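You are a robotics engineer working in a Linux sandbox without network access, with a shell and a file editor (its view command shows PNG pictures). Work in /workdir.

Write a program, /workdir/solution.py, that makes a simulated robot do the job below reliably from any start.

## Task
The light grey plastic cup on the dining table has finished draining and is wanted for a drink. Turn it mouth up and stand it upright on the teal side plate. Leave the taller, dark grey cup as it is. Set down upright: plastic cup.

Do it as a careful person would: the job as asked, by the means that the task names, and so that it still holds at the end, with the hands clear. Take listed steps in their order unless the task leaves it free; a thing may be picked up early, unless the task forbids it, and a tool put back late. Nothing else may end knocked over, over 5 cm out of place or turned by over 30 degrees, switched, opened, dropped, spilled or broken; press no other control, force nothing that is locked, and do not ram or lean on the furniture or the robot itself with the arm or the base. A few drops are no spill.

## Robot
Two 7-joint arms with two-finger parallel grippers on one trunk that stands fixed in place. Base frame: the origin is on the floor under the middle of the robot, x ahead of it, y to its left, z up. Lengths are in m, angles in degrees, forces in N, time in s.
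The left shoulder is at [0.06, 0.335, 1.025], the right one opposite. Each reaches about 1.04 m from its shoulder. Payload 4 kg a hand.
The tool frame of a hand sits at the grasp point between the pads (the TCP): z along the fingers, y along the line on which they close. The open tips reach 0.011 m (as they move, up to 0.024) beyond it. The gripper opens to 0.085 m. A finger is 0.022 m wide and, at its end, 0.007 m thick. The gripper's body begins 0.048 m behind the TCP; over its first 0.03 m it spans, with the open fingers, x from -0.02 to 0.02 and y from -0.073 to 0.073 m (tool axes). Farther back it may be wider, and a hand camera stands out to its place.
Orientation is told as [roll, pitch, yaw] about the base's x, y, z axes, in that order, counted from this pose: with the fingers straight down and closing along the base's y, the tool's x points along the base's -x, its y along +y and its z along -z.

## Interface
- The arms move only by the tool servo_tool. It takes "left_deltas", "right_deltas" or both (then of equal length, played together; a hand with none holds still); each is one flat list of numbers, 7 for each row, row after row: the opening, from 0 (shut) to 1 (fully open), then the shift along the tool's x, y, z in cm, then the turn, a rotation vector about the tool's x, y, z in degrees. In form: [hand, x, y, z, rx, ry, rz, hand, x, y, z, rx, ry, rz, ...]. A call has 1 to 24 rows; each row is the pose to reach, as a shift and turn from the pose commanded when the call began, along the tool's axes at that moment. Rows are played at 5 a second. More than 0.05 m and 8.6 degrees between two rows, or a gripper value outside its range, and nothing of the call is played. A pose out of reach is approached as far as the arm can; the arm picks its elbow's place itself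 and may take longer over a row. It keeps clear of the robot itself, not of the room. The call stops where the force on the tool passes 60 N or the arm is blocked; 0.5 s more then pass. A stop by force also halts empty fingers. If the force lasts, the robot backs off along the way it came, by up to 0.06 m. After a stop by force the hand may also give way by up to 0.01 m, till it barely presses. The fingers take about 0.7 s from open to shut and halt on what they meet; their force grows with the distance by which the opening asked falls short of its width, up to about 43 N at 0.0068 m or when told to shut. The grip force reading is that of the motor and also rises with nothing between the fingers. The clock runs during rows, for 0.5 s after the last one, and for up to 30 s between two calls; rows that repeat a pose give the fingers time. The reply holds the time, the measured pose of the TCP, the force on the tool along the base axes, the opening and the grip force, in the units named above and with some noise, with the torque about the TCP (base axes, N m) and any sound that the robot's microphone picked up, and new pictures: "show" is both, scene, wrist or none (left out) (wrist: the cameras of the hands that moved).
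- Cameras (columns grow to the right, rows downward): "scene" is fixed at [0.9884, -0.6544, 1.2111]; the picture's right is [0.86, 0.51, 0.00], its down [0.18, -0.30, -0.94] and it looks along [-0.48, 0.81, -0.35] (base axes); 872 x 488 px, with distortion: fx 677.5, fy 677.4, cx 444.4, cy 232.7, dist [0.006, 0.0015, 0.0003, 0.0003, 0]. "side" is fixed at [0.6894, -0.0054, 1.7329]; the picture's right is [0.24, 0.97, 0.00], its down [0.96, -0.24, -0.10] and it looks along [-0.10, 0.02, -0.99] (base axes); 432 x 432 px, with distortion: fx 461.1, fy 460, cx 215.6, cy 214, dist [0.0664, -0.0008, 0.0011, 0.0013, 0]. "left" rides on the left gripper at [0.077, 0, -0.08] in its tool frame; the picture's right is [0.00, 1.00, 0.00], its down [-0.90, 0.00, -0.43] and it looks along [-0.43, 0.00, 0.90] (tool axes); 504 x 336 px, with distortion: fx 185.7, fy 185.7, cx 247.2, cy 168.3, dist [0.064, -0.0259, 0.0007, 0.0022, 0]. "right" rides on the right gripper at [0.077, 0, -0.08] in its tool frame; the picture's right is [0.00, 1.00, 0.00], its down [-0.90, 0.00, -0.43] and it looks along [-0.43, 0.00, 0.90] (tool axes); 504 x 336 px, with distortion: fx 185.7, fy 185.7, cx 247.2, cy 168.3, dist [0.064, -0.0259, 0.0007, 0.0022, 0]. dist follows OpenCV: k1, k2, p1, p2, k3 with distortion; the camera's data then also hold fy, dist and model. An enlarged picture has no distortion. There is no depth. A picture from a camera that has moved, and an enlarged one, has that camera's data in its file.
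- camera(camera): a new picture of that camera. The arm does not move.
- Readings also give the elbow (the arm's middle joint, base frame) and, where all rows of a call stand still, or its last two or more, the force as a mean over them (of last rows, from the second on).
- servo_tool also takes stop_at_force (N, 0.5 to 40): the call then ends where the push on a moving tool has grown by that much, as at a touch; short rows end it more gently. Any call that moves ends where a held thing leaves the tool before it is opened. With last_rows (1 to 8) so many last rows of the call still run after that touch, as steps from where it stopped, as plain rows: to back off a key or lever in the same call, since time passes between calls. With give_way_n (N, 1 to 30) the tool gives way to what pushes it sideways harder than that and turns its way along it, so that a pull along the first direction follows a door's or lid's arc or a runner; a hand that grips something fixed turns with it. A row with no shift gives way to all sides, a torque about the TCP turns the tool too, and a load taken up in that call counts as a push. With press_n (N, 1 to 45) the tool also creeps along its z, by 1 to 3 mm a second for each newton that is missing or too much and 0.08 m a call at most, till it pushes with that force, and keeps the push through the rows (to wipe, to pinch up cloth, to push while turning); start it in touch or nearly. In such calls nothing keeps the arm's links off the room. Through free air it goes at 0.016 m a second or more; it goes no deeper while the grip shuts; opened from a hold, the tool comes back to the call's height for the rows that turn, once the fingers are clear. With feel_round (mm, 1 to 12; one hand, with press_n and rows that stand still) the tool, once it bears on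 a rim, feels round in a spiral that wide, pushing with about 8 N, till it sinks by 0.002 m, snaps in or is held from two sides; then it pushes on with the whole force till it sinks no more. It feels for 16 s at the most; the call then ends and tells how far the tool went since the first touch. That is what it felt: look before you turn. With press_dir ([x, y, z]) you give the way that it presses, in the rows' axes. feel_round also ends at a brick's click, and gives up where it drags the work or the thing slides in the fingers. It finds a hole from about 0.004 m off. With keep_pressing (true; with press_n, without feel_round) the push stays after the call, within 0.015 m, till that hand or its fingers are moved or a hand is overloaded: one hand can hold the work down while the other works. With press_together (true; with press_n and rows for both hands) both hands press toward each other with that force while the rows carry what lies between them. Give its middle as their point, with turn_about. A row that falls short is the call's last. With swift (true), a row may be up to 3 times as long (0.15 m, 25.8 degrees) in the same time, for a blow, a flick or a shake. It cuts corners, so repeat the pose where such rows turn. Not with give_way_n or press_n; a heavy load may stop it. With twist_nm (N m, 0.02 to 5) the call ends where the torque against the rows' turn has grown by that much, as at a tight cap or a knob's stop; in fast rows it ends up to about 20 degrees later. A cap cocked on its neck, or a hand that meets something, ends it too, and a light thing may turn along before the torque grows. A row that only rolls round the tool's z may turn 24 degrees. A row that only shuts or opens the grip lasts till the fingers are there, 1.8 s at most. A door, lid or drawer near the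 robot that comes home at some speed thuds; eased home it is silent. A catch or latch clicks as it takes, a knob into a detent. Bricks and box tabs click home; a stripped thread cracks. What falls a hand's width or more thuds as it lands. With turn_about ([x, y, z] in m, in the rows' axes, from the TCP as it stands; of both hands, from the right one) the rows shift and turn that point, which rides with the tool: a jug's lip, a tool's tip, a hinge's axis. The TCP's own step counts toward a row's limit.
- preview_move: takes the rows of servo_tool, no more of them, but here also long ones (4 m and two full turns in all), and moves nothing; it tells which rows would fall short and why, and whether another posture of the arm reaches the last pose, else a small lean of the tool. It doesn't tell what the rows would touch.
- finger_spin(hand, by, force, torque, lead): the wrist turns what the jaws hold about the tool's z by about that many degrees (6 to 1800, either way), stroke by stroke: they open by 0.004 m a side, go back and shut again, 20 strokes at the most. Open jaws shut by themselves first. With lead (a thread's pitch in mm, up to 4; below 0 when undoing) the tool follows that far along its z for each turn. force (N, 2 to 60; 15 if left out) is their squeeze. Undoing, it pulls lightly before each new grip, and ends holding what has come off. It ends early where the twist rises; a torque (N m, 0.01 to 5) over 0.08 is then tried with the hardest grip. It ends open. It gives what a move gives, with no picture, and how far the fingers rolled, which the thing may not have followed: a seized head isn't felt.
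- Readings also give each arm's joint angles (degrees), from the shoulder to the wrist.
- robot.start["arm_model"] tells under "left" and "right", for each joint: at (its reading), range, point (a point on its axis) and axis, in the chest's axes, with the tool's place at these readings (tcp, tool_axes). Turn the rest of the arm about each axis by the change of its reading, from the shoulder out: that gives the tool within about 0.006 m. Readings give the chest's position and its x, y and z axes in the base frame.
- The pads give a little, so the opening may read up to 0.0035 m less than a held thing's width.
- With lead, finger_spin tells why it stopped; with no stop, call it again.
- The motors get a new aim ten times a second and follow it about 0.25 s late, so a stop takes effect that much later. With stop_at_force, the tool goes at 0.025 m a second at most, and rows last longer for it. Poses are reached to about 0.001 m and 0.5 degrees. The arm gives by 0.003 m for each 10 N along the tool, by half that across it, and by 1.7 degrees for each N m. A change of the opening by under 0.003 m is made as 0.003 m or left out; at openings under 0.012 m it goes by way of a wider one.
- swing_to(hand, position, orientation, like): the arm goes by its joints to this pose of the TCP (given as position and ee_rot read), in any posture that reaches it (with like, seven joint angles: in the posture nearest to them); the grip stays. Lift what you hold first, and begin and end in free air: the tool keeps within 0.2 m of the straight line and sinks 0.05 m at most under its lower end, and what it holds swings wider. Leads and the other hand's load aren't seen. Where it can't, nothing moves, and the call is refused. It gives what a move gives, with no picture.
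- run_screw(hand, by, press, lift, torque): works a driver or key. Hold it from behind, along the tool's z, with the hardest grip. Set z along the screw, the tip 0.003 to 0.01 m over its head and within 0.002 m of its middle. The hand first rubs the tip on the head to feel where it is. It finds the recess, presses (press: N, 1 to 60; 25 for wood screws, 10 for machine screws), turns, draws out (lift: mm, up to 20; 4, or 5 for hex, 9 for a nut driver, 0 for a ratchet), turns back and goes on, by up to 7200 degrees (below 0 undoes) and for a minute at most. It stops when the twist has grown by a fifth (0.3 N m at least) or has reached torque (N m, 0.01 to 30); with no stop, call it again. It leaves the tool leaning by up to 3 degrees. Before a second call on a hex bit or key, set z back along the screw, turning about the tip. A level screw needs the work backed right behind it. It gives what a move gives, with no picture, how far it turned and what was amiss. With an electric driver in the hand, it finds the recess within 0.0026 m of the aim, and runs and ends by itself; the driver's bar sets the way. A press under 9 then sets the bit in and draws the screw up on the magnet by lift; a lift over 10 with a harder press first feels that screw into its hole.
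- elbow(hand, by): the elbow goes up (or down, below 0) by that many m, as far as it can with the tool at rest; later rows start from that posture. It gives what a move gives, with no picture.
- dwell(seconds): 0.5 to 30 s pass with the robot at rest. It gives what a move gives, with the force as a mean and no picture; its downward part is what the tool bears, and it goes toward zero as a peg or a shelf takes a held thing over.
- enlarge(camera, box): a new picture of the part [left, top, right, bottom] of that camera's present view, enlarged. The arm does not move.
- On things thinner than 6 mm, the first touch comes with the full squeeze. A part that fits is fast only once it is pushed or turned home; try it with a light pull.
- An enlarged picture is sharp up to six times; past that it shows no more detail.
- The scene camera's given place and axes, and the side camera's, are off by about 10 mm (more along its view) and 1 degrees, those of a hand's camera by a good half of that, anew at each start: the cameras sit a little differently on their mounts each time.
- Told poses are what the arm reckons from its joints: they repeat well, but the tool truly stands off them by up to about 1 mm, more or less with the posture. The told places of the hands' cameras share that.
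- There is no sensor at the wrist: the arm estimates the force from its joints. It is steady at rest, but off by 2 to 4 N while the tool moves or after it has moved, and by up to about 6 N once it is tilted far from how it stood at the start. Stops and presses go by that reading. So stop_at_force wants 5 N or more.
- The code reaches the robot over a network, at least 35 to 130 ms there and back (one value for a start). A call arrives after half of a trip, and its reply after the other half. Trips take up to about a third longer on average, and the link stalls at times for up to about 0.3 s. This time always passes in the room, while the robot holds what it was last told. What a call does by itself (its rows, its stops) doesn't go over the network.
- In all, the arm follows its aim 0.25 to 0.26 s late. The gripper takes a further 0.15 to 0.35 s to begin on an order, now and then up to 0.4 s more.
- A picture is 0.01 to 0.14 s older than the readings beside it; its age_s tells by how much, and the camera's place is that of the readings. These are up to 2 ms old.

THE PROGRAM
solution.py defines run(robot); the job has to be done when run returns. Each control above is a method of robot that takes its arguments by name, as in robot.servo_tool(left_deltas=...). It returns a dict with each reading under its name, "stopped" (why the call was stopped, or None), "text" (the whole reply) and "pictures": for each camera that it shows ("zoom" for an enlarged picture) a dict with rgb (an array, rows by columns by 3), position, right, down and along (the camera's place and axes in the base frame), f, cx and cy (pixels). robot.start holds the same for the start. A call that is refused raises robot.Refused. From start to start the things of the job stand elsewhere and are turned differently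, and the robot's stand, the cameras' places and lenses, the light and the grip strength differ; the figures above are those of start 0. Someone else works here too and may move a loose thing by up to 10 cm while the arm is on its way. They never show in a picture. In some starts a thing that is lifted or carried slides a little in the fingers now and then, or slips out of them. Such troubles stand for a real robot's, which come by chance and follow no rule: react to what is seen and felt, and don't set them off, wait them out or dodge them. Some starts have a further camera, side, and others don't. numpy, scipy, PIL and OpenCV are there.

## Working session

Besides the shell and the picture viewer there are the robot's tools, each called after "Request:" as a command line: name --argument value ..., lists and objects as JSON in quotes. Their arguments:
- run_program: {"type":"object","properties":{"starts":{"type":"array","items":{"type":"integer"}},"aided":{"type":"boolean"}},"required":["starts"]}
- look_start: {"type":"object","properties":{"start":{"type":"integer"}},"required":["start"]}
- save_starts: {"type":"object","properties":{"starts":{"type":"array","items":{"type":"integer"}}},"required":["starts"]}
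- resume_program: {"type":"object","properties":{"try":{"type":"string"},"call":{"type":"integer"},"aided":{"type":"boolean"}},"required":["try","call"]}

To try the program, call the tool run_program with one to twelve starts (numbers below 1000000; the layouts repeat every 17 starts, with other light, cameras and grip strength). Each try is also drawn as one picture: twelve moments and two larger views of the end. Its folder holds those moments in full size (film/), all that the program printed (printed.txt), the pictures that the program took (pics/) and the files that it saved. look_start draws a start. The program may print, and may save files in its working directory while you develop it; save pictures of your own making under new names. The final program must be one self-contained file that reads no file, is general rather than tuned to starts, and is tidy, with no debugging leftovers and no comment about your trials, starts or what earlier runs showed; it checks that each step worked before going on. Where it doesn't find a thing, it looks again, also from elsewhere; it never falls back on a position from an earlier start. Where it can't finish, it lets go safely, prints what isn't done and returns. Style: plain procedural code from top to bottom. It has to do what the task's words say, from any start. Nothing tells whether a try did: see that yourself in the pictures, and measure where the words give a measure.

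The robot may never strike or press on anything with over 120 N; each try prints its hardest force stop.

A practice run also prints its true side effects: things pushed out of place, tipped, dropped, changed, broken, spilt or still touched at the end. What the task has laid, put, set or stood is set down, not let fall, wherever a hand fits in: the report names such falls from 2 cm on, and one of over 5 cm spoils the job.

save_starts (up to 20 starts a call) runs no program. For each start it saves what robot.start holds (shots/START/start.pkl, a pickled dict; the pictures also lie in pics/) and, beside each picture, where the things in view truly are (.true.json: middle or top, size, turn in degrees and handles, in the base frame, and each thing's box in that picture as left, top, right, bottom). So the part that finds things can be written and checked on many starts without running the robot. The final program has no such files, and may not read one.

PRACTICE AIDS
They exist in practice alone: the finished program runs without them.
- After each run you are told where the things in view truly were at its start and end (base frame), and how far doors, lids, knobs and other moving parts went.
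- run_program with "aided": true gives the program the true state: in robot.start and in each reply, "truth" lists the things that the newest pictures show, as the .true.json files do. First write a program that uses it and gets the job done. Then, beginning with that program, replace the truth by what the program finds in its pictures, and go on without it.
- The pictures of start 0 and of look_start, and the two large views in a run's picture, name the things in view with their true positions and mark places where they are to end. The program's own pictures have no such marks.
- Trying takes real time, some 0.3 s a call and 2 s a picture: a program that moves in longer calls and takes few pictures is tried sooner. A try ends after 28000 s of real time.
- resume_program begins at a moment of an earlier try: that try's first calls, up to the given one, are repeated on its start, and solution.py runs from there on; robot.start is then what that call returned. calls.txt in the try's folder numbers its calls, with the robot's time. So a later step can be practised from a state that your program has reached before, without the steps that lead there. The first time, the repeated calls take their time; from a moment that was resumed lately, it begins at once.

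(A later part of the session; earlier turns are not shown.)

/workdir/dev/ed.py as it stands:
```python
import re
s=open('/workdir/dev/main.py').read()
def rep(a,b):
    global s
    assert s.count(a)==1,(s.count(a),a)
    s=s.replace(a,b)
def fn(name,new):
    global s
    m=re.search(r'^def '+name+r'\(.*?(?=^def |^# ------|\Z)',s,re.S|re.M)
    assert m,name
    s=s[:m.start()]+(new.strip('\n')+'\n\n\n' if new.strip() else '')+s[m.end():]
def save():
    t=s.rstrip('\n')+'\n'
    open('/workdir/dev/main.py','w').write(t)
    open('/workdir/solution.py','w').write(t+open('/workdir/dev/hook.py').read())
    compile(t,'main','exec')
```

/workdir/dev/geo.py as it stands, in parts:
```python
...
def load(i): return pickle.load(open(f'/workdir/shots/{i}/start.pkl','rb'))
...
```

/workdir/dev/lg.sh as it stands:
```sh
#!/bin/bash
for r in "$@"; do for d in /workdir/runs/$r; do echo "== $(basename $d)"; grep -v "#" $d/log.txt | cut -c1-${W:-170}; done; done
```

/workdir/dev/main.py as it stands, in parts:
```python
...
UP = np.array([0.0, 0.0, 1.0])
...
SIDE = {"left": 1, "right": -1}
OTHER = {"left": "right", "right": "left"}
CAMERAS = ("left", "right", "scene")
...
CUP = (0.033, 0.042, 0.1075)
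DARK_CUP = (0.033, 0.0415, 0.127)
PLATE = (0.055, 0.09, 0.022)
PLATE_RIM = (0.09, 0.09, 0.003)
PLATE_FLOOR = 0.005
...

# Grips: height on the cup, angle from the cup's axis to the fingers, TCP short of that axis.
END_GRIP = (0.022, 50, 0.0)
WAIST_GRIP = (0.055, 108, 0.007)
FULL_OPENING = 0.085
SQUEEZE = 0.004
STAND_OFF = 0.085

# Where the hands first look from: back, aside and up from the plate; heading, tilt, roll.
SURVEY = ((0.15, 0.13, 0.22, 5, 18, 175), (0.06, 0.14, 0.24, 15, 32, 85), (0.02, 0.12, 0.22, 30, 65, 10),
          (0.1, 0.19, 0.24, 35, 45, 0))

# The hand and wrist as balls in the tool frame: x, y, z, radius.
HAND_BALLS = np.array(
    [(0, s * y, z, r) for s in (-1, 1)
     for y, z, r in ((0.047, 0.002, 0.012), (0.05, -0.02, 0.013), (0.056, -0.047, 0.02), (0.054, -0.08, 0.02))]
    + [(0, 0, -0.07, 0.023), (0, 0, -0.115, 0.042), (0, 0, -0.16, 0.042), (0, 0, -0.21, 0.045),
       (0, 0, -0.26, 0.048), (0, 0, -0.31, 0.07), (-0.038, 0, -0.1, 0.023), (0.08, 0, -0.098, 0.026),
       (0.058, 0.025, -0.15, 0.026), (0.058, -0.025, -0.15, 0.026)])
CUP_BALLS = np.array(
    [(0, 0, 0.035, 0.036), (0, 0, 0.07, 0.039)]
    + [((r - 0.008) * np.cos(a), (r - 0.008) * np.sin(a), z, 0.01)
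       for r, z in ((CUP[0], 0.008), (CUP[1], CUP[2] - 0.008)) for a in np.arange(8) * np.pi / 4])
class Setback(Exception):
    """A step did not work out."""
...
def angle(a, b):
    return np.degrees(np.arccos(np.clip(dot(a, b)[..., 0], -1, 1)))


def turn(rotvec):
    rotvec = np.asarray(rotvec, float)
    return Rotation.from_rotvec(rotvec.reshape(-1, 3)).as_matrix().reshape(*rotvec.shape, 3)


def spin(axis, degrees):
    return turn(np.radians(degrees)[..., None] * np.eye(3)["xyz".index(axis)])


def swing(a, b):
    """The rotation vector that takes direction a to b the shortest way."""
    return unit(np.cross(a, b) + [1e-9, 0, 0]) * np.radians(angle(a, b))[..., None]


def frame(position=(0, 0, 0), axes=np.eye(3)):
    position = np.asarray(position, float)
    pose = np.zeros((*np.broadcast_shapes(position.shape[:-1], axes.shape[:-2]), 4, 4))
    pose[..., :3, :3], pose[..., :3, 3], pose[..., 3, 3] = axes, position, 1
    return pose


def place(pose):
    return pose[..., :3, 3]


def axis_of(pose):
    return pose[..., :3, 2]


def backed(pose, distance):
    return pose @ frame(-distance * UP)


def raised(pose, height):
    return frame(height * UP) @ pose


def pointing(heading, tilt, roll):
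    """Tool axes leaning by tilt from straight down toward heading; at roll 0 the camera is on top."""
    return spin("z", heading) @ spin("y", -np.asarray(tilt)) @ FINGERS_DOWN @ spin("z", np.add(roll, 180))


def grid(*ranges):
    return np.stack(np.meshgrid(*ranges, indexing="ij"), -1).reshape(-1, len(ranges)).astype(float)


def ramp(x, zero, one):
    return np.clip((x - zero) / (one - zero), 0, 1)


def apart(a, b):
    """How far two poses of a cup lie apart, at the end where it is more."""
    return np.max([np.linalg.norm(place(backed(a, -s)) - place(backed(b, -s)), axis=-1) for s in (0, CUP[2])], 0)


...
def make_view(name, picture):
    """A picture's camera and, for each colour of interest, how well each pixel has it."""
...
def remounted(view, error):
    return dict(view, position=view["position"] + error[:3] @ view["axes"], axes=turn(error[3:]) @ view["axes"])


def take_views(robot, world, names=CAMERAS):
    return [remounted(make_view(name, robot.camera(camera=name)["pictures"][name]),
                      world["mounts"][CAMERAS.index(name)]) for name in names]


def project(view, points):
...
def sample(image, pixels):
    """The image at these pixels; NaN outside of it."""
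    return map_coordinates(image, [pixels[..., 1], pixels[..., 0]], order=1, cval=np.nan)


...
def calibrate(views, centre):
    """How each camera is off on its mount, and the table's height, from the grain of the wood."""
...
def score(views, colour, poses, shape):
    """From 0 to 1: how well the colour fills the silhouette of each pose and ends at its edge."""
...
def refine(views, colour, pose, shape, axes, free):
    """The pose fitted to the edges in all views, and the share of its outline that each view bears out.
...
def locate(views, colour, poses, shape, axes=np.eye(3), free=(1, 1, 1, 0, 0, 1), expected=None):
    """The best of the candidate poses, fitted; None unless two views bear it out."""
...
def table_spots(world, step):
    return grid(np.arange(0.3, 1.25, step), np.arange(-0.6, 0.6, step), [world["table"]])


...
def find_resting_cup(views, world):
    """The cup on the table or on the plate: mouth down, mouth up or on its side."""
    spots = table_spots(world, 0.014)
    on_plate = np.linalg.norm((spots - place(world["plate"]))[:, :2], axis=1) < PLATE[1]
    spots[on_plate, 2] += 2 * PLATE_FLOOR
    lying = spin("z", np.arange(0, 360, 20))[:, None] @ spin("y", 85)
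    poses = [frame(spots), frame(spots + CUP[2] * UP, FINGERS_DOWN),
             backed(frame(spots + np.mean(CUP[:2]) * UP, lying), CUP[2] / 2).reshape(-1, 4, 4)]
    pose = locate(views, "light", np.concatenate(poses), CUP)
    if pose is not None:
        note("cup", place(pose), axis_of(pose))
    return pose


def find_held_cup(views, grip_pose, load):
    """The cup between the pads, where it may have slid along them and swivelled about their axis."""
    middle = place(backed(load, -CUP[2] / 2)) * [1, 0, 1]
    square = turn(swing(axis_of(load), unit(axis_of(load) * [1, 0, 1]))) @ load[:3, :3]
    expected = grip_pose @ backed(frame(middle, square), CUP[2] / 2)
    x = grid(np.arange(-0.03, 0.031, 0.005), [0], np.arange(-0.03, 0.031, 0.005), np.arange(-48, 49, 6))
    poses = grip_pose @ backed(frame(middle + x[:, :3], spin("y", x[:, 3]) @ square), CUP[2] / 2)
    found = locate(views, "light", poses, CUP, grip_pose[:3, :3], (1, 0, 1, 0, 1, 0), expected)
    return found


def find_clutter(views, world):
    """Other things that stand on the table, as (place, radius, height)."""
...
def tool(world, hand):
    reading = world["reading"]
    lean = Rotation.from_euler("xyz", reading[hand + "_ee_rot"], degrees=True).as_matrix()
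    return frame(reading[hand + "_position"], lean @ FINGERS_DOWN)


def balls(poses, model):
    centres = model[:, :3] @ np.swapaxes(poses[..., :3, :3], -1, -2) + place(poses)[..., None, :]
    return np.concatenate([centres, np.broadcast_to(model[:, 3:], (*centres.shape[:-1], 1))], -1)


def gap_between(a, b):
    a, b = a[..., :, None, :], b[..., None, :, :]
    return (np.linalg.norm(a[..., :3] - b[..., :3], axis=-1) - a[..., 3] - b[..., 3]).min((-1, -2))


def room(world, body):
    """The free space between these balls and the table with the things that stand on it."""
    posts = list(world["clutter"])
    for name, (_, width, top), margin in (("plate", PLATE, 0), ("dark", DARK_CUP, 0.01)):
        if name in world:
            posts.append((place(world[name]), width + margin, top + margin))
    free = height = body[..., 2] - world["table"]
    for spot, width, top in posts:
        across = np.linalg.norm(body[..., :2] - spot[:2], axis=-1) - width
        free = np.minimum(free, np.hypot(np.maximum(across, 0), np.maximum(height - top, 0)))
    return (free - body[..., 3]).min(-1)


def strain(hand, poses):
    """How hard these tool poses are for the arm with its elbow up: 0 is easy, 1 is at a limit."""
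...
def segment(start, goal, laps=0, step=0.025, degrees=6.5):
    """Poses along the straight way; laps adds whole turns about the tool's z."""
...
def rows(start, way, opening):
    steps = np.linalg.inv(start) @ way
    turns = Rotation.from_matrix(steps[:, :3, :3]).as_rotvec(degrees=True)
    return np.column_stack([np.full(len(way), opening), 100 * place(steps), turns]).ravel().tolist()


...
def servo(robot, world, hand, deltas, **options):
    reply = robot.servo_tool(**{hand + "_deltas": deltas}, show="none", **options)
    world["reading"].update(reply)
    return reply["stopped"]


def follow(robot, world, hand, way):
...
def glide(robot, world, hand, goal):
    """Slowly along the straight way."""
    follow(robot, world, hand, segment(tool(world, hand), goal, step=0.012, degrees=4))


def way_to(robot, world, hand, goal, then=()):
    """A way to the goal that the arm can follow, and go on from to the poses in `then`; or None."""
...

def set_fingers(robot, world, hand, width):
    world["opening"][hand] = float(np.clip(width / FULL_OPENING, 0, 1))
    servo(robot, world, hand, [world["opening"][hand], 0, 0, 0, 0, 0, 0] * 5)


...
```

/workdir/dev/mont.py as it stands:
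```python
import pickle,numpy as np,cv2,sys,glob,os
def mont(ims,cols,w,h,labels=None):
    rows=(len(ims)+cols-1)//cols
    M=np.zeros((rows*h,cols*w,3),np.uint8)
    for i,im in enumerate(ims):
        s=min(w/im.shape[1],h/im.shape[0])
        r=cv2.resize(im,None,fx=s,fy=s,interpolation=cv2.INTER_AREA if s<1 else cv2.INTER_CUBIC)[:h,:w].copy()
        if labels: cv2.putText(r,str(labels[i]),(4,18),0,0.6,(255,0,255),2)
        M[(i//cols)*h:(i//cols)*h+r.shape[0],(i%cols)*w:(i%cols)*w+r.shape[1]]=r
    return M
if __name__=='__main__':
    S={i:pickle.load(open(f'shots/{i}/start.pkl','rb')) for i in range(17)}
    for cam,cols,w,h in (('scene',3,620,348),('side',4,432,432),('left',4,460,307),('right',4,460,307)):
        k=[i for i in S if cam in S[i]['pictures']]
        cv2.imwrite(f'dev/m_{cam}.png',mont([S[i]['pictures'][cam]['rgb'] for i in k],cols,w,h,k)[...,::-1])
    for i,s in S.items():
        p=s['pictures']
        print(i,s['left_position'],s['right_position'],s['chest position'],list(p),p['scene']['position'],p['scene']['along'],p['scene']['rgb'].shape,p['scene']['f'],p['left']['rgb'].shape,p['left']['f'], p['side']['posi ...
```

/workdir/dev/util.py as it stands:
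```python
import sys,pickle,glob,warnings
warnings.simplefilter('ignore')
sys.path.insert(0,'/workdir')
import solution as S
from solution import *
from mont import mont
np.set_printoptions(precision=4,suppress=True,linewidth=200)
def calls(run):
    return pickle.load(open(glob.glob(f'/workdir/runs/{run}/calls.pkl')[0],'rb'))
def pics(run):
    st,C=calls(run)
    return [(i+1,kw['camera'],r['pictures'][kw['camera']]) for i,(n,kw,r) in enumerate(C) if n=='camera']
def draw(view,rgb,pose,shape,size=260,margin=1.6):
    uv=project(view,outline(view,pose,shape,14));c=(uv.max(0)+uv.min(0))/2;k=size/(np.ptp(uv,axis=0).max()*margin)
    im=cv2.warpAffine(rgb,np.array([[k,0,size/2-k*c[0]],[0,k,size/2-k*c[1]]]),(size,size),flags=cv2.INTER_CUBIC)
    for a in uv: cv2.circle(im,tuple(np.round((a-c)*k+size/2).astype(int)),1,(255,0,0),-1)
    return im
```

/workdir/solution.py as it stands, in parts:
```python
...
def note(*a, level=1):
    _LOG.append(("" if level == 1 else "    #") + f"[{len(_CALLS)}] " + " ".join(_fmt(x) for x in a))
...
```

```bash
cd /workdir; sed -n 318,353p dev/main.py; for s in 1 3 4 5 6 7; do dev/lg.sh 011_start$s | grep -E "==|load|grip|cup \[" | cut -c1-110; done; tail -12 runs/011_start0/log.txt | cut -c1-200
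```

```text
    """The best of the candidate poses, fitted; None unless two views bear it out."""
    middles = place(backed(poses, -shape[2] / 2))
    poses = poses[np.nansum([sample(view[colour], project(view, middles)) for view in views], 0) > 0.9]
    scores = score(views, colour, poses, shape)
    starts = [] if expected is None else [expected]
    while len(starts) < 4 and len(poses) and scores.max() > 0.2:
        starts.append(poses[scores.argmax()])
        distinct = apart(poses, starts[-1]) > 0.025
        poses, scores = poses[distinct], scores[distinct]
    best, best_merit = None, 0.2
    for start in starts:
        pose, borne_out = refine(views, colour, start, shape, axes, free)
        merit = score(views, colour, pose, shape) * sum(borne_out) * (1.1 if start is expected else 1)
        note("   cand", colour, place(pose), axis_of(pose), score(views, colour, pose, shape), borne_out, merit, level=2)
        if sorted(borne_out)[-2] > 0.15 and merit > best_merit:
            best, best_merit = pose, merit
    return best


def table_spots(world, step):
    return grid(np.arange(0.3, 1.25, step), np.arange(-0.6, 0.6, step), [world["table"]])


def find_crockery(views, world):
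    """Bring the places of the plate and the dark cup up to date; tell whether the plate was seen."""
    spots = frame(table_spots(world, 0.012))
    seen = {}
    for name, colour, shape, height in (("plate", "teal", PLATE_RIM, 0.017), ("dark", "dark", DARK_CUP, 0)):
        pose = locate(views, colour, raised(spots, height), shape)
        if pose is not None and abs(place(pose)[2] - height - world["table"]) < 0.006:
            note("z", name, place(pose)[2] - height - world["table"], level=2)
            seen[name] = frame([*place(pose)[:2], world["table"]])
    note("crockery", *[(k, place(v)) for k, v in seen.items()], level=2)
    world.update(seen)
    return "plate" in seen

== 011_start1
[30] cup [0.713,-0.079,0.868] [0.003,-0.002,-1.]
[35] cup [0.769,-0.141,0.868] [0.006,0.001,-1.]
[40] cup [0.769,-0.142,0.868] [0.004,0.007,-1.]
[44] cup [0.769,-0.141,0.868] [0.005,0.004,-1.]
[46] grip right 0.07 0.0729 17.2 (4.9 -2.2 1.1)
[50] load right 46.1 0.0729 16.6 [-18.1,1.,16.3] 50.89 0.4967
[52] give [0.763,0.094,0.898] [0.483,0.837,-0.259] take [0.751,0.125,0.883] [0.34,-0.7,-0.628] cup [-0.325,0.7
[56] load right 50.7 0.0729 17.6 [-16.3,1.,16.] 49.91 0.6433
[62] load right 57.9 0.0729 17.5 [-16.7,0.8,16.8] 49.99 0.1703
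[66] load right 59.6 0.0729 17.4 [-16.7,0.8,16.9] 49.92 0.0999
[68] grip left 0.07 0.074 17.7 (-1.4 2.2 -1.5)
[73] load left 68 0.074 17.8 [-10.4,0.,10.2] 107.9 0.09828
[78] load left 71.8 0.074 17.5 [-10.4,0.4,10.1] 107.8 -0.5173
[84] load left 80.2 0.074 17.6 [-9.9,0.7,9.9] 107.6 -0.3718
[88] load left 82.5 0.074 18 [-10.,0.9,9.7] 107.5 -0.1945
[93] load left 86.8 0.074 17.4 [-10.,0.6,10.3] 107.7 -0.07517
[100] cup [0.715,0.119,0.766] [-0.01,0.009,1.]
== 011_start3
[30] cup [0.783,-0.079,0.868] [0.001,0.002,-1.]
[35] cup [0.784,-0.079,0.867] [-0.002,0.008,-1.]
[39] cup [0.784,-0.079,0.867] [-0.002,0.006,-1.]
[41] grip right 0.07 0.0703 0.1 (-2 0.2 1.9)
[42] grip right 0.066 0.0699 19.2 (-2 0.2 2.2)
[46] load right 49.3 0.0699 19.4 [-16.7,0.3,15.2] 50.4 -0.9867
[48] give [0.824,0.096,0.931] [0.5,0.866,-0.] take [0.821,0.126,0.913] [0.451,-0.778,-0.438] cup [-0.028,0.752
[52] load right 53.5 0.0699 19.2 [-15.5,-0.1,15.2] 50.04 -1.76
[58] load right 60.8 0.0699 18.9 [-13.7,-0.6,15.9] 48.3 -2.618
[62] load right 62.8 0.0699 19.3 [-13.9,-0.3,15.8] 48.72 -2.27
[64] grip left 0.07 0.0756 20.8 (-1.9 -1.1 0.1)
[69] load left 71.7 0.0756 21.2 [-9.5,-0.6,12.4] 106 1.172
[74] load left 75.3 0.0756 20.9 [-9.8,0.,11.3] 105 1.011
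[80] load left 83.7 0.0756 21.6 [-9.9,1.2,10.6] 104.6 -0.1545
[84] load left 86.2 0.0756 21.5 [-10.3,1.2,10.7] 104.5 -0.01349
[89] load left 91.4 0.0756 21 [-10.,1.3,10.3] 104.2 -0.1516
[96] cup [0.784,0.119,0.766] [-0.005,0.002,1.]
== 011_start4
[30] cup [0.748,-0.112,0.868] [0.004,0.001,-1.]
[35] cup [0.748,-0.113,0.868] [-0.001,0.009,-1.]
[39] cup [0.749,-0.113,0.868] [-0.,0.006,-1.]
[41] grip right 0.07 0.0707 1.7 (-0.2 0.9 2.3)
[42] grip right 0.066 0.0707 20 (-0.4 0.6 2.6)
[46] load right 47.5 0.0707 20.3 [-17.8,-1.,15.2] 50.15 -0.2726
[48] give [0.799,0.06,0.897] [0.483,0.837,-0.259] take [0.786,0.092,0.885] [0.323,-0.697,-0.64] cup [-0.317,0.
[52] load right 52.5 0.0707 20.3 [-18.5,-0.1,14.1] 49.76 -0.07784
[58] load right 60.2 0.0707 21 [-17.7,-1.,15.3] 49.01 -0.1861
[62] load right 62.3 0.0707 20.5 [-17.8,-0.6,15.2] 49.05 0.0793
[64] grip left 0.07 0.0774 38.6 (-0.7 0 0.4)
[69] load left 71.1 0.0774 39 [-9.3,-0.2,11.8] 107.8 0.5224
[74] load left 75.1 0.0774 39.2 [-9.2,0.4,11.] 107.5 -0.2123
[80] load left 84.2 0.0774 38.2 [-9.9,1.1,11.2] 107.4 -0.401
[84] load left 86.8 0.0774 38.2 [-10.3,0.7,11.] 107.4 -0.3309
[89] load left 92.1 0.0774 38.8 [-10.,0.8,11.2] 107.7 -0.5773
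[96] cup [0.748,0.085,0.767] [-0.009,0.005,1.]
== 011_start5
[30] cup [0.784,-0.149,0.869] [0.003,-0.001,-1.]
[35] cup [0.784,-0.15,0.868] [0.005,0.003,-1.]
[39] cup [0.784,-0.15,0.868] [0.004,-0.003,-1.]
[41] grip right 0.07 0.0724 17.4 (-2 0.6 4.9)
[45] load right 45 0.0724 17.6 [-17.8,0.4,15.3] 49.79 -0.4715
[47] give [0.834,0.023,0.897] [0.483,0.837,-0.259] take [0.822,0.054,0.884] [0.318,-0.697,-0.643] cup [-0.313,
[51] load right 49.8 0.0724 18 [-18.5,-0.6,15.6] 49.58 -0.7735
[57] load right 57.3 0.0724 16.8 [-19.1,-0.8,16.] 48.92 -1.055
[61] load right 59.2 0.0724 17.2 [-19.3,-0.6,16.2] 48.61 -1.011
[63] grip left 0.07 0.0743 17.9 (1 1.1 0.5)
[68] load left 67.8 0.0743 18.2 [-10.3,0.2,10.4] 108.2 -0.2035
[73] load left 71.7 0.0743 18.2 [-10.7,1.3,10.2] 108 -1.436
[79] load left 80.6 0.074 18.2 [-10.8,0.9,10.8] 108.6 -1.658
[83] load left 82.9 0.074 17.9 [-10.4,0.2,9.9] 107.5 -0.9619
[88] load left 88 0.074 18.1 [-10.5,-0.2,9.6] 107.4 -0.4013
[95] cup [0.786,0.047,0.766] [-0.011,0.012,1.]
== 011_start6
[30] cup [0.714,-0.08,0.866] [0.,0.001,-1.]
[35] cup [0.714,-0.079,0.867] [-0.,0.008,-1.]
[39] cup [0.714,-0.079,0.867] [-0.002,0.006,-1.]
[41] grip right 0.07 0.0733 17.5 (-0.1 -2 1.8)
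[45] load right 45.9 0.0733 17.6 [-17.9,0.5,15.6] 50.5 -0.3127
[47] give [0.764,0.095,0.896] [0.483,0.837,-0.259] take [0.751,0.126,0.883] [0.325,-0.697,-0.64] cup [-0.323,0
[51] load right 51.4 0.0733 17.4 [-16.2,-0.1,15.] 49.36 -0.3915
[57] load right 59 0.0733 17.1 [-15.4,-0.2,15.6] 49.22 -1.084
[61] load right 61.1 0.0733 18 [-15.4,0.2,15.5] 49.23 -0.9958
[63] grip left 0.07 0.076 17.6 (2.4 -0.1 -0.9)
[68] load left 69.9 0.076 18.3 [-9.7,-0.1,10.1] 106.7 -0.02756
[73] load left 74 0.076 18.2 [-9.9,0.7,9.3] 106.8 -0.5638
[79] load left 83.1 0.076 18.1 [-9.2,0.7,9.1] 106.4 -0.5267
[83] load left 85.8 0.076 17.6 [-9.2,1.4,9.4] 106.6 -0.4605
[88] load left 90.8 0.0757 17.9 [-9.,1.,8.7] 106.1 -0.4612
[95] cup [0.716,0.119,0.766] [-0.011,0.006,1.]
== 011_start7
[30] cup [0.75,-0.184,0.866] [0.002,-0.,-1.]
[35] cup [0.75,-0.185,0.867] [-0.005,0.018,-1.]
[39] cup [0.75,-0.185,0.867] [-0.006,0.011,-1.]
[41] grip right 0.07 0.0707 2.2 (-2.5 -2.5 -1)
[42] grip right 0.066 0.0707 19.6 (-2.3 -2.6 -0.6)
[46] load right 44 0.0707 19.6 [-17.8,1.1,14.9] 51.79 0.1717
[48] give [0.8,-0.01,0.897] [0.483,0.837,-0.259] take [0.787,0.02,0.882] [0.339,-0.697,-0.631] cup [-0.34,0.76
[52] load right 48.8 0.0707 19.5 [-16.6,0.4,14.] 50.13 0.2478
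[58] load right 56.1 0.0707 19.7 [-15.3,-0.6,14.7] 49.4 -0.5089
[62] load right 57.9 0.0707 19.2 [-15.3,-0.3,14.4] 49.32 -0.2317
[64] grip left 0.07 0.0772 33.5 (-2.1 -1.3 0.1)
[69] load left 66.4 0.0772 33.1 [-9.7,0.2,11.2] 107.4 0.3316
[74] load left 70.3 0.0772 32.8 [-9.8,0.5,10.4] 107 0.0007429
[80] load left 78.8 0.0772 32.5 [-9.4,0.7,10.4] 106.7 -0.2307
[84] load left 80.9 0.0772 32.5 [-9.6,0.7,10.3] 106.7 -0.2465
[89] load left 85.3 0.0772 33.3 [-9.7,0.6,10.6] 106.7 -0.3221
[96] cup [0.75,0.014,0.765] [-0.008,-0.005,1.]
[86] touch stopped in row 12 (left hand): the force on the tool changed by as much as was asked; the commanded pose now lies on the row's line, as far along as the tool got 0.005401 (0.3 -1.5 -2.1)
    #[89]    cand light [0.787,0.048,0.766] [-0.015,0.003,1.] 0.4765 (0.7556 0.5667 0.6667) 1.043
    #[89]    cand light [0.787,0.048,0.766] [-0.015,0.003,1.] 0.4772 (0.7333 0.5667 0.6667) 0.9385
    #[89]    cand light [0.787,0.048,0.766] [-0.016,0.003,1.] 0.4759 (0.7556 0.5667 0.6556) 0.9412
    #[89]    cand light [0.787,0.048,0.766] [-0.016,0.003,1.] 0.476 (0.7444 0.5778 0.6556) 0.9413
[89] load left 87.5 0.0769 29.5 [-9.,-0.7,12.6] 107.8 1.098
    #[96]    cand dark [0.628,-0.053,0.759] [-0.006,0.005,1.] 0.6658 (0.8444 0.7444 0.7) 1.524
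    #[96]    cand dark [0.521,-0.347,0.783] [0.006,0.047,0.999] 0.4536 (0 0 0.4667) 0.2117
    #[96]    cand dark [0.535,-0.344,0.749] [-0.09,-0.002,0.996] 0.4178 (0 0 0.5556) 0.2321
    #[96]    cand dark [0.545,-0.352,0.756] [-0.078,-0.001,0.997] 0.413 (0 0 0.5667) 0.234
    #[96] z dark -0.0008694
    #[96] crockery (dark [0.628,-0.053,0.76])
```

View /workdir/runs/011_start0/film.png

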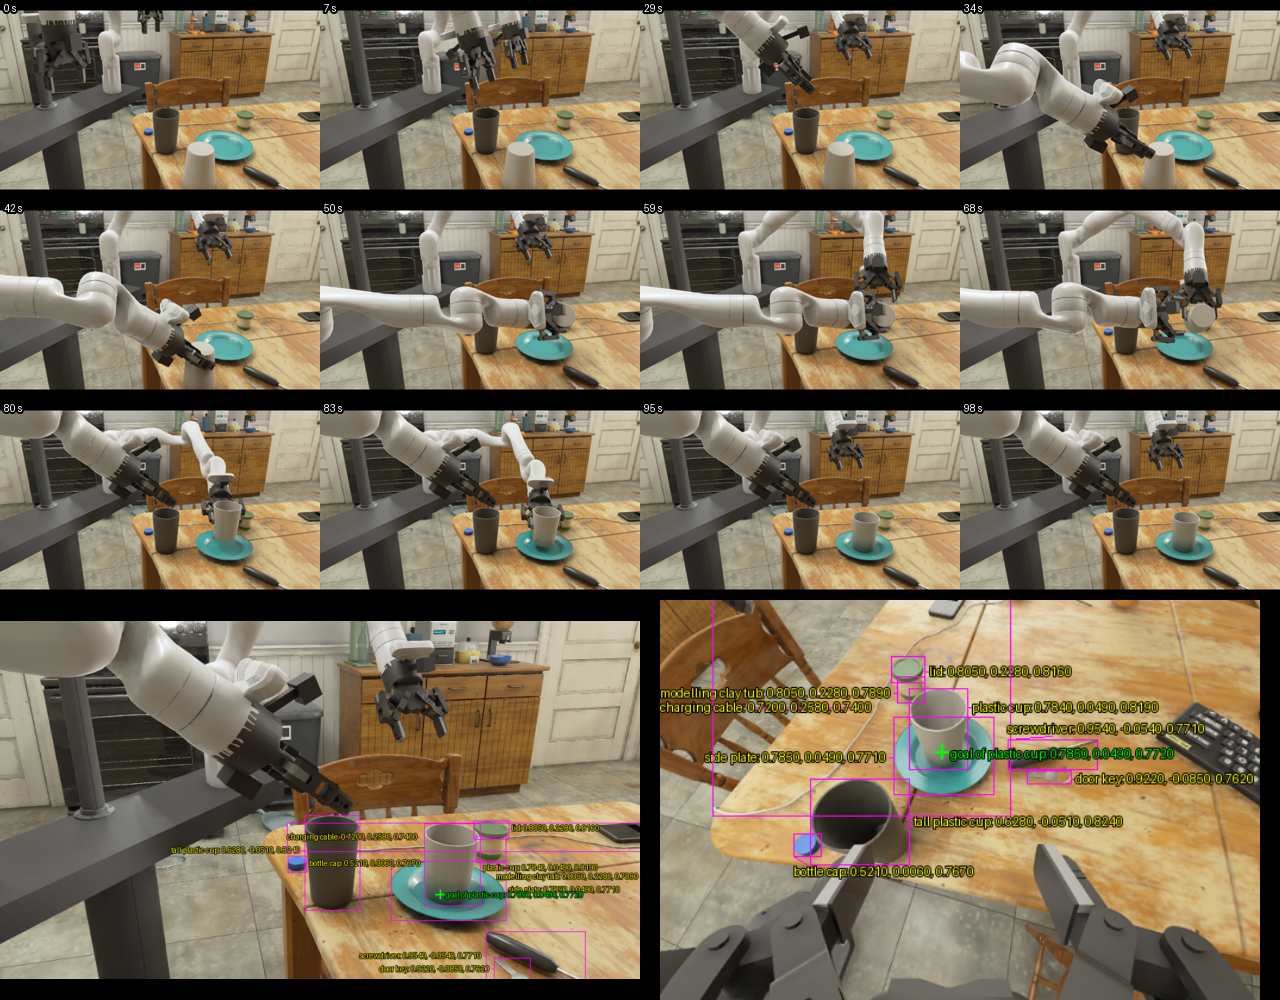

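```bash
cd /workdir/dev; cat > t1.py <<'E'
from util import *
st,C=calls('011_start0')
for h in ('left','right'):
    print(h,[ (j['range']) for j in st['arm_model'][h]['joints']] if 'joints' in st['arm_model'][h] else st['arm_model'][h])
F=pickle.load(open('/workdir/runs/011_start0/fits.pkl','rb'))
P=pics('011_start0')[-3:]
views=[dict(make_view(n,p),**v) for (i,n,p),v in zip(P,F[-1][5])]
pl=frame([0.785,0.049,0.777])
print([float(sample(v['teal'],project(v,place(pl)[None]))[0]) for v in views], score(views,'teal',pl,PLATE_RIM))
print(refine(views,'teal',pl,PLATE_RIM,np.eye(3),(1,1,1,0,0,1)))
for n,kw,r in C:
    if n=='servo_tool': print(n, r['clock'], r['left_joint angles'] if 'left_deltas' in kw else r['right_joint angles'])
print(C[-5][2].keys())
print(C[-5][2]['text'])
E
python t1.py 2>&1 | cut -c1-400 | head -70
```

```text
left {'at': [-4.97, 12.89, -34.19, 83.19, 7.21, 86.12, 150.96], 'range': [[-175.0, 175.0], [-126.0, 126.0], [-175.0, 175.0], [2.0, 145.0], [-175.0, 175.0], [-117.0, 117.0], [-175.0, 175.0]], 'point': [[0.06, 0.33, -0.1284], [0.0595, 0.3354, 0.0], [0.1057, 0.3458, 0.2051], [0.1495, 0.3443, 0.411], [0.3283, 0.2378, 0.3977], [0.4206, 0.1864, 0.3905], [0.4205, 0.1862, 0.2231]], 'axis': [[0.0, 0.0, -1.
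right {'at': [-38.2, 37.95, -80.62, 90.68, 37.71, 83.55, 135.12], 'range': [[-175.0, 175.0], [-126.0, 126.0], [-175.0, 175.0], [2.0, 145.0], [-175.0, 175.0], [-117.0, 117.0], [-175.0, 175.0]], 'point': [[0.06, -0.33, -0.1284], [0.0567, -0.3342, 0.0], [0.1544, -0.4192, 0.1659], [0.2528, -0.4954, 0.3357], [0.3966, -0.3455, 0.3167], [0.4712, -0.2712, 0.3051], [0.4716, -0.271, 0.1376]], 'axis': [[0.0,
[0.0, 0.0, 0.0] 0.46840978366539493
(array([[ 1.    , -0.0001, -0.0053,  0.7852],
       [ 0.0002,  1.    ,  0.0086,  0.048 ],
       [ 0.0053, -0.0086,  0.9999,  0.7753],
       [ 0.    ,  0.    ,  0.    ,  1.    ]]), [np.float64(0.7888888888888889), np.float64(0.7888888888888889), np.float64(0.8222222222222222)])
servo_tool 3.6 [-1.8, 30.9, -28.2, 81.3, 23.4, 55.1, 148.3]
servo_tool 6.8 [-1.0, 48.2, -64.1, 70.1, 56.8, 74.7, 120.3]
servo_tool 10.6 [2.6, 31.5, -11.8, 79.1, 6.4, 38.2, 84.9]
servo_tool 14.2 [-1.7, 43.9, -49.7, 70.3, 51.9, 53.0, 46.8]
servo_tool 17.8 [-33.4, 52.8, -59.0, 101.3, -16.9, -16.1, 72.1]
servo_tool 21.3 [19.4, 38.1, 5.7, 98.8, 36.2, -26.2, -19.9]
servo_tool 23.5 [-30.3, 30.2, -35.9, 96.6, -24.7, 23.5, 58.9]
servo_tool 26.1 [-28.9, 42.2, -65.5, 95.7, 59.9, 26.1, -25.5]
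servo_tool 33.5 [-38.5, 80.8, -86.1, 74.8, 53.4, 44.2, 36.1]
servo_tool 36.7 [-36.1, 82.7, -85.0, 73.8, 56.1, 41.5, 34.4]
servo_tool 40.2 [-30.4, 85.6, -82.9, 69.0, 56.8, 39.4, 35.7]
servo_tool 42.2 [-30.4, 85.6, -82.9, 69.0, 56.8, 39.4, 35.7]
servo_tool 44.0 [-30.4, 85.6, -82.9, 69.0, 56.8, 39.4, 35.7]
servo_tool 45.3 [-30.3, 82.0, -84.1, 68.2, 54.5, 42.1, 35.0]
servo_tool 49.8 [-15.9, 94.2, -86.6, 60.3, 37.1, 17.8, -2.7]
servo_tool 54.0 [-10.6, 40.6, -14.6, 80.0, -43.8, 38.3, -9.7]
servo_tool 57.1 [0.4, 54.5, -0.9, 58.9, -54.6, 54.4, -84.7]
servo_tool 59.1 [2.8, 57.2, 0.1, 55.5, -53.7, 53.7, -87.2]
servo_tool 61.3 [5.4, 62.9, -0.6, 50.9, -54.7, 50.6, -87.5]
servo_tool 63.4 [5.5, 62.7, -0.6, 51.2, -54.8, 50.4, -87.4]
servo_tool 65.4 [-15.9, 94.1, -86.6, 60.2, 37.1, 18.1, -2.7]
servo_tool 67.6 [-27.6, 90.5, -84.1, 74.3, 35.8, 15.8, -4.7]
servo_tool 71.4 [-41.7, 69.6, -90.1, 85.6, 51.8, 43.7, 23.1]
servo_tool 76.6 [-11.6, 65.3, -32.6, 67.1, -53.6, 32.6, 26.9]
servo_tool 80.2 [-26.6, 86.0, -66.1, 74.5, -27.0, 16.1, 112.4]
servo_tool 82.4 [-26.0, 87.0, -64.9, 73.7, -26.8, 16.5, 111.7]
servo_tool 84.4 [-25.8, 88.7, -64.9, 72.5, -26.3, 17.1, 112.2]
servo_tool 87.5 [-26.0, 89.7, -65.5, 72.4, -25.7, 16.9, 113.1]
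servo_tool 90.1 [-25.6, 89.1, -64.7, 72.1, -26.0, 17.3, 112.1]
servo_tool 92.3 [-36.3, 85.3, -65.0, 82.2, -24.7, 18.6, 111.8]
servo_tool 95.1 [-20.1, 27.8, -23.8, 101.4, -32.4, 22.6, 63.6]
dict_keys(['stopped', 'text', 'taken', 'pictures'])
taken
```

```bash
cd /workdir/dev; cp main.py main_v011.py; cat > e1.py <<'E'
from ed import *
import ed
rep('''    middles = place(backed(poses, -shape[2] / 2))
    poses = poses[np.nansum([sample(view[colour], project(view, middles)) for view in views], 0) > 0.9]
''','''    probes = balls(poses, grid(*[(-0.5 * shape[0], 0.5 * shape[0])] * 2, [shape[2] / 2], [0]))[..., :3]
    poses = poses[np.nansum([sample(view[colour], project(view, probes)) for view in views], 0).mean(-1) > 0.9]
''')
rep('''# Grips: height on the cup, angle from the cup's axis to the fingers, TCP short of that axis.
END_GRIP = (0.022, 50, 0.0)
WAIST_GRIP = (0.055, 108, 0.007)
FULL_OPENING = 0.085
SQUEEZE = 0.004
STAND_OFF = 0.085
''','''# Grips: height on the cup, angle from the cup's axis to the fingers, TCP short of that axis, roll.
# From a waist grip the cup can be stood mouth up; from an end grip it has to change hands first.
WAIST_GRIP = (0.055, 108, 0.007, 0)
END_GRIPS = ((0.022, 50, 0.0, 180), (0.022, 50, 0.0, 0), (0.02, 72, 0.005, 180), (0.02, 72, 0.005, 0))
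FULL_OPENING = 0.085
HOLDING_FORCE = 14
STAND_OFF = 0.085
MAX_SETBACKS = 10
''')
rep('''          (0.1, 0.19, 0.24, 35, 45, 0))
''','''          (0.1, 0.19, 0.24, 35, 45, 0))

# Where they look from when something is missing: the spot's offset from the plate (ahead, aside); heading, tilt.
SEARCH = ((0.0, 0.05, 35, 40), (0.08, 0.1, 15, 50), (-0.05, 0.0, 65, 35), (-0.12, 0.15, 20, 20))
''')
fn('find_crockery','''
def find_crockery(views, world):
    """Bring the places of the plate and the dark cup up to date where they are in sight."""
    spots = frame(table_spots(world, 0.012))
    for name, colour, shape, height in (("plate", "teal", PLATE_RIM, 0.017), ("dark cup", "dark", DARK_CUP, 0)):
        pose = locate(views, colour, raised(spots, height), shape)
        if pose is not None and abs(place(pose)[2] - height - world["table"]) < 0.006:
            if name in world and np.linalg.norm(place(world[name])[:2] - place(pose)[:2]) > 0.005:
                note("MOVED", name, place(world[name]), place(pose))
            world[name] = frame([*place(pose)[:2], world["table"]])
        else:
            note("UNSEEN", name)
''')
rep('("dark", DARK_CUP, 0.01)','("dark cup", DARK_CUP, 0.01)')
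rep('''    pose = locate(views, "light", np.concatenate(poses), CUP)
    if pose is not None:
        note("cup", place(pose), axis_of(pose))
    return pose
''','''    return locate(views, "light", np.concatenate(poses), CUP)
''')
rep('''    found = locate(views, "light", poses, CUP, grip_pose[:3, :3], (1, 0, 1, 0, 1, 0), expected)
    return found
''','''    return locate(views, "light", poses, CUP, grip_pose[:3, :3], (1, 0, 1, 0, 1, 0), expected)
''')
i=ed.s.index('def set_fingers(')
ed.s=ed.s[:i]+open('job.py').read()
save()
E
cat > job.py <<'E'
def move_to(robot, world, hand, goal):
    way = way_to(robot, world, hand, goal)
    if way is None:
        raise Setback(f"the {hand} hand has no clear way")
    follow(robot, world, hand, way)


def go_and_watch(robot, world, hand, target, heading=35, tilt=40):
    """Go where the hand's camera has the target in the clear part of its picture, if there is a way."""
    axes = pointing(-SIDE[hand] * heading, tilt, 0)
    for distance in (0.36, 0.42, 0.48):
        way = way_to(robot, world, hand, frame(target - axes @ [0.077 - 0.26 * distance, 0, 0.97 * distance - 0.08], axes))
        if way is not None:
            return follow(robot, world, hand, way)
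    note("no lookout", hand)


def set_fingers(robot, world, hand, width):
    world["opening"][hand] = float(np.clip(width / FULL_OPENING, 0, 1))
    servo(robot, world, hand, [world["opening"][hand], 0, 0, 0, 0, 0, 0] * 5)


def is_holding(world, hand):
    reading = world["reading"]
    return reading[hand + "_finger_force"] > HOLDING_FORCE / 2 and reading[hand + "_gripper_width"] > 0.06


def squeeze(robot, world, hand):
    """Shut the fingers by small steps till they hold the cup, and no harder than that."""
    while world["reading"][hand + "_finger_force"] < HOLDING_FORCE:
        width = min(world["opening"][hand] * FULL_OPENING - 0.0031, 0.073)
        if width < 0.058:
            raise Setback(f"the {hand} hand is empty")
        set_fingers(robot, world, hand, width)
        note("grip", hand, width, world["reading"][hand + "_gripper_width"], world["reading"][hand + "_finger_force"], world["reading"][hand + "_ft_force"])


def withdraw(robot, world, hand):
    """Open the hand and, if it is at the cup, draw it back."""
    if world["opening"][hand] < 1:
        set_fingers(robot, world, hand, FULL_OPENING)
    if world["holder"] == hand:
        world["holder"] = None
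    pose = tool(world, hand)
    if world["cup"] is not None and gap_between(balls(pose, HAND_BALLS), balls(world["cup"], CUP_BALLS)) < 0.015:
        ahead = place(np.linalg.inv(pose) @ backed(world["cup"], -CUP[2] / 2))[2]
        glide(robot, world, hand, backed(pose, np.clip(STAND_OFF + 0.015 - ahead, 0.02, STAND_OFF)))


# ---------------------------------------------------------------- looking

def spot_plate(robot, world):
    """The plate's rough place, seen from where the hands are or with them turned to look further."""
    spots = grid(np.arange(0.3, 1.15, 0.02), np.arange(-0.6, 0.6, 0.02), np.arange(0.55, 1.0, 0.015))
    views = []
    for stance in (None, (0, 25), (25, 40), (-25, 40)):
        for hand, side in SIDE.items() if stance else ():
            glide(robot, world, hand, frame(place(tool(world, hand)), pointing(side * stance[0], stance[1], side * 135)))
        views += take_views(robot, world)
        teal = spots[np.nansum([sample(view["teal"], project(view, spots)) for view in views], 0) > 0.9]
        scores = score(views, "teal", frame(teal), PLATE_RIM)
        note("spot", scores.max(initial=0))
        if scores.max(initial=0) > 0.25:
            return teal[scores.argmax()], views
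    raise Setback("the plate is not in sight")


def survey(robot, world):
    """Look at the table from several sides, calibrate the cameras and find what stands there."""
    world["mounts"] = np.zeros((len(CAMERAS), 6))
    centre, views = spot_plate(robot, world)
    world["table"] = centre[2] + DARK_CUP[2]
    for back, aside, height, heading, tilt, roll in SURVEY:
        for hand, side in SIDE.items():
            pose = frame(centre + [-back, side * aside, height], pointing(-side * heading, tilt, side * roll))
            way = way_to(robot, world, hand, pose)
            if way is not None:
                follow(robot, world, hand, way)
        views += take_views(robot, world, SIDE)
    world["mounts"], world["table"] = calibrate(views, centre - PLATE[2] * UP)
    world["plate"] = frame([*centre[:2], world["table"]])
    search(robot, world)
    world["clutter"] = find_clutter([remounted(view, world["mounts"][CAMERAS.index(view["name"])]) for view in views], world)
    world["surveyed"] = True


def look_round(robot, world):
    """Find the plate and both cups anew, with the hands empty; tell whether the light cup was seen."""
    views = take_views(robot, world)
    find_crockery(views, world)
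    cup = find_resting_cup(views, world)
    note("cup", world["reading"]["clock"], *([place(cup), axis_of(cup)] if cup is not None else ["UNSEEN"]))
    if cup is not None:
        world["cup"] = cup
    return cup is not None


def search(robot, world):
    """Look round from one place after another till all is found."""
    for stance in (None, *SEARCH):
        for hand, side in SIDE.items() if stance else ():
            go_and_watch(robot, world, hand, place(world["plate"]) + [stance[0], side * stance[1], 0], *stance[2:])
        if look_round(robot, world) and "dark cup" in world:
            return
    raise Setback("the cups are not both in sight")


def check_load(robot, world):
    """See how the cup sits in the hand now, and where the plate and the dark cup are."""
    hand = world["holder"]
    squeeze(robot, world, hand)
    views, pose = take_views(robot, world), tool(world, hand)
    find_crockery(views, world)
    cup = find_held_cup(views, pose, world["load"])
    if cup is None:
        raise Setback("the cup is not to be seen in the hand")
    note("load", hand, world["reading"]["clock"], world["reading"][hand + "_gripper_width"], world["reading"][hand + "_finger_force"], 1000 * place(backed(np.linalg.inv(pose) @ cup, -0.045)), angle(axis_of(cup), axis_of(pose)), "SLID" * int(apart(cup, pose @ world["load"]) > 0.006))
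    world["cup"], world["load"] = cup, np.linalg.inv(pose) @ cup


def is_done(world):
    offset = place(world["cup"]) - place(raised(world["plate"], PLATE_FLOOR))
    note("state", 1000 * offset, angle(axis_of(world["cup"]), UP))
    return np.linalg.norm(offset[:2]) < 0.015 and abs(offset[2]) < 0.008 and angle(axis_of(world["cup"]), UP) < 6


# ---------------------------------------------------------------- the job

def grip_poses(grip, azimuths):
    """Tool poses in the cup's frame; at roll 0 the camera is on the side of the mouth."""
    height, lean, short, roll = grip
    return backed(frame(height * UP, spin("z", azimuths) @ spin("y", -lean) @ spin("z", roll)), short)


def nearest_grip(cup, grip, pose):
    """The tool pose for this grip that comes from the same side as the given pose."""
    x, y, _ = -axis_of(np.linalg.inv(cup) @ pose)
    return cup @ grip_poses(grip, np.degrees(np.arctan2(y, x)))


def rate(world, hand, poses):
    """The cost of working at these tool poses and of drawing back from them; infinite without room."""
    both = np.stack([poses, backed(poses, STAND_OFF)])
    free = room(world, balls(both, HAND_BALLS)).min(0)
    cost = strain(hand, both).max(0) + ramp(free, 0.05, 0) - SIDE[hand] * place(both[1])[:, 1]
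    return np.where(free > 0, cost, np.inf)


def close_in(robot, world, hand, grip, look):
    """From the stand-off, move in on the cup by steps, looking before each, and take hold of it."""
    for stand_off in (0.055, 0.0, None):
        cup = world["cup"]
        if look(robot, world) is False and stand_off is not None:
            raise Setback("the cup is out of sight")
        if apart(world["cup"], cup) > 0.01:
            raise Setback("the cup has moved")
        if stand_off is not None:
            glide(robot, world, hand, backed(nearest_grip(world["cup"], grip, tool(world, hand)), stand_off))
    squeeze(robot, world, hand)
    world["holder"], world["load"] = hand, np.linalg.inv(tool(world, hand)) @ world["cup"]


def pick_up(robot, world):
    options = []
    for hand, (rank, grip) in itertools.product(SIDE, enumerate((WAIST_GRIP, *END_GRIPS))):
        poses = world["cup"] @ grip_poses(grip, np.arange(0, 360, 6))
        options += [(cost + 0.15 * rank, hand, grip, pose) for cost, pose in zip(rate(world, hand, poses), poses) if cost < np.inf]
    for _, hand, grip, pose in sorted(options, key=lambda option: option[0])[:40]:
        way = way_to(robot, world, hand, backed(pose, STAND_OFF), [pose])
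        if way is not None:
            break
    else:
        raise Setback("no hand can get at the cup")
    note("pick", hand, grip, place(pose), axis_of(pose))
    follow(robot, world, hand, way)
    close_in(robot, world, hand, grip, look_round)
    glide(robot, world, hand, raised(tool(world, hand), 0.04))


def meetings(world, giver):
    """Tool poses for passing the cup over, low above the plate: the giver's and the taker's, best first."""
    taker = OTHER[giver]
    x = grid(np.arange(0, 91, 15), np.arange(30, 91, 15), np.arange(-135, 136, 15), (0.09, 0.12, 0.15, 0.2), (-0.04, 0.04))
    axes = pointing(-SIDE[giver] * x[:, 0], x[:, 1], x[:, 2])
    gives = frame(place(world["plate"]) + x[:, [4, 4, 3]] * [1, 0, 1], axes)
    gives[:, :3, 3] -= axes @ place(backed(world["load"], -CUP[2] / 2))
    gives = gives[(strain(giver, gives) < 0.8) & (room(world, balls(gives, HAND_BALLS)) > 0.02)]
    x, y, _ = -axis_of(np.linalg.inv(world["load"]))
    takes = world["load"] @ grip_poses(WAIST_GRIP, np.degrees(np.arctan2(y, x)) + np.array([-125, -110, -95, 95, 110, 125]))
    takes = takes[gap_between(balls(takes, HAND_BALLS), HAND_BALLS) > 0.004]
    gives, takes = np.repeat(gives, len(takes), 0), (gives[:, None] @ takes).reshape(-1, 4, 4)
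    poses = np.stack([gives, backed(gives, STAND_OFF), takes, backed(takes, STAND_OFF)])
    free = room(world, balls(poses, HAND_BALLS)).min(0)
    effort = np.stack([strain(giver, poses[:2]).max(0), strain(taker, poses[2:]).max(0)])
    crossed = ramp(SIDE[giver] * (place(backed(gives, 0.3)) - place(backed(takes, 0.3)))[:, 1], 0.4, 0.15)
    cost = np.sum(effort ** 2, 0) + crossed + ramp(free, 0.04, 0.01) + 5 * place(gives @ world["load"] @ frame(0.05 * UP))[:, 2]
    return [(gives[k], takes[k]) for k in np.argsort(cost) if free[k] > 0.015 and effort[:, k].max() < 0.95]


def hand_over(robot, world):
    giver, taker = world["holder"], OTHER[world["holder"]]
    for give, take in meetings(world, giver)[:15]:
        way = way_to(robot, world, giver, give, [backed(give, STAND_OFF)])
        if way is not None and way_to(robot, world, taker, backed(take, STAND_OFF), [take]) is not None:
            break
    else:
        raise Setback("the hands cannot meet")
    note("give", place(give), axis_of(give), "take", place(take), axis_of(take), "cup", axis_of(give @ world["load"]))
    follow(robot, world, giver, way)
    check_load(robot, world)
    take = nearest_grip(world["cup"], WAIST_GRIP, take)
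    if apart(world["cup"], give @ world["load"]) > 0.01 or gap_between(balls(take, HAND_BALLS), balls(give, HAND_BALLS)) < 0:
        raise Setback("the cup has slid in the fingers")
    move_to(robot, world, taker, backed(take, STAND_OFF))
    close_in(robot, world, taker, WAIST_GRIP, check_load)
    withdraw(robot, world, giver)


def placings(world, seat):
    """Tool poses in which the held cup stands on the seat (a pose of the cup), best first."""
    poses = seat @ frame(axes=spin("z", np.arange(0, 360, 8))) @ np.linalg.inv(world["load"])
    cost = rate(world, world["holder"], poses)
    return poses[np.argsort(cost)[:np.isfinite(cost).sum()]]


def touch_down(robot, world, depth):
    """Lower the held cup till it is borne from below."""
    hand = world["holder"]
    start = tool(world, hand)
    way = segment(start, raised(start, -depth), step=max(depth / 20, 0.001))
    stopped = servo(robot, world, hand, rows(start, way, world["opening"][hand]), stop_at_force=6)
    note("touch", bool(stopped), 1000 * place(tool(world, hand) - start), world["reading"][hand + "_ft_force"])


def set_down(robot, world):
    hand = world["holder"]
    go_and_watch(robot, world, OTHER[hand], place(world["plate"]) + [0, -0.05 * SIDE[hand], 0.05], heading=60, tilt=50)
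    check_load(robot, world)
    seat = raised(world["plate"], PLATE_FLOOR)
    for pose in placings(world, seat)[:15]:
        way = way_to(robot, world, hand, raised(pose, 0.04), [pose, backed(pose, STAND_OFF)])
        if way is not None:
            break
    else:
        raise Setback("the cup cannot be brought to the plate")
    note("place", place(pose), axis_of(pose))
    follow(robot, world, hand, way)
    for height in (0.02, 0.005):
        check_load(robot, world)
        cup = world["cup"]
        upright = frame(place(world["plate"]) + PLATE_FLOOR * UP, turn(swing(axis_of(cup), UP)) @ cup[:3, :3])
        pose = upright @ np.linalg.inv(world["load"])
        if apart(upright, seat) > 0.01 or room(world, balls(pose, HAND_BALLS)) < -0.002:
            raise Setback("the plate has moved or the hand has no room")
        glide(robot, world, hand, raised(pose, height))
    touch_down(robot, world, 0.012)
    check_load(robot, world)
    if not is_done(world):
        raise Setback("the cup does not stand on the plate yet")
    withdraw(robot, world, hand)
    go_and_watch(robot, world, hand, place(world["plate"]) + [0, 0.1 * SIDE[hand], 0])


def recover(robot, world):
    """After a setback: let things come to rest, and draw back the hands that do not hold the cup."""
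    world["reading"].update(robot.dwell(seconds=1.5))
    if world["holder"]:
        world["cup"] = tool(world, world["holder"]) @ world["load"]
    for hand in SIDE:
        if hand != world["holder"] or not is_holding(world, hand):
            withdraw(robot, world, hand)


def let_go(robot, world):
    """Lower the cup onto what is under it, open the hand and draw it back."""
    if world["holder"]:
        body = balls(tool(world, world["holder"]) @ world["load"], CUP_BALLS)
        touch_down(robot, world, room(world, body) + PLATE[2])
        withdraw(robot, world, world["holder"])


def next_step(robot, world):
    """Do what the state of things calls for; True once the cup stands on the plate."""
    if not world["surveyed"]:
        survey(robot, world)
    elif world["holder"] is None:
        search(robot, world)
        if is_done(world):
            return True
        pick_up(robot, world)
    else:
        check_load(robot, world)
        if len(placings(world, raised(world["plate"], PLATE_FLOOR))):
            set_down(robot, world)
        else:
            hand_over(robot, world)
    return False


def run(robot):
    world = {"reading": dict(robot.start), "surveyed": False, "cup": None, "clutter": [],
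             "holder": None, "load": None, "opening": {hand: 1.0 for hand in SIDE}}
    troubled, setbacks = False, 0
    for _ in range(MAX_STEPS):
        try:
            if troubled:
                troubled = False
                recover(robot, world)
            if next_step(robot, world):
                print("Done: the cup stands mouth up on the plate.")
                return
        except (Setback, robot.Refused) as trouble:
            note("SETBACK", world["reading"]["clock"], trouble)
            print(f"Setback: {trouble}.")
            troubled = True
    try:
        let_go(robot, world)
    except (Setback, robot.Refused) as trouble:
        print(f"Setback: {trouble}.")
    print("Not done: the cup does not stand mouth up on the plate.")
E
python e1.py && sed -i 's/MAX_SETBACKS = 10/MAX_STEPS = 25/; s/troubled, setbacks = False, 0/troubled = False/' main.py && python -c "
from ed import *
save()" && python -m pyflakes ../solution.py 2>&1 | head
```

```text
python3.13: No module named pyflakes
```

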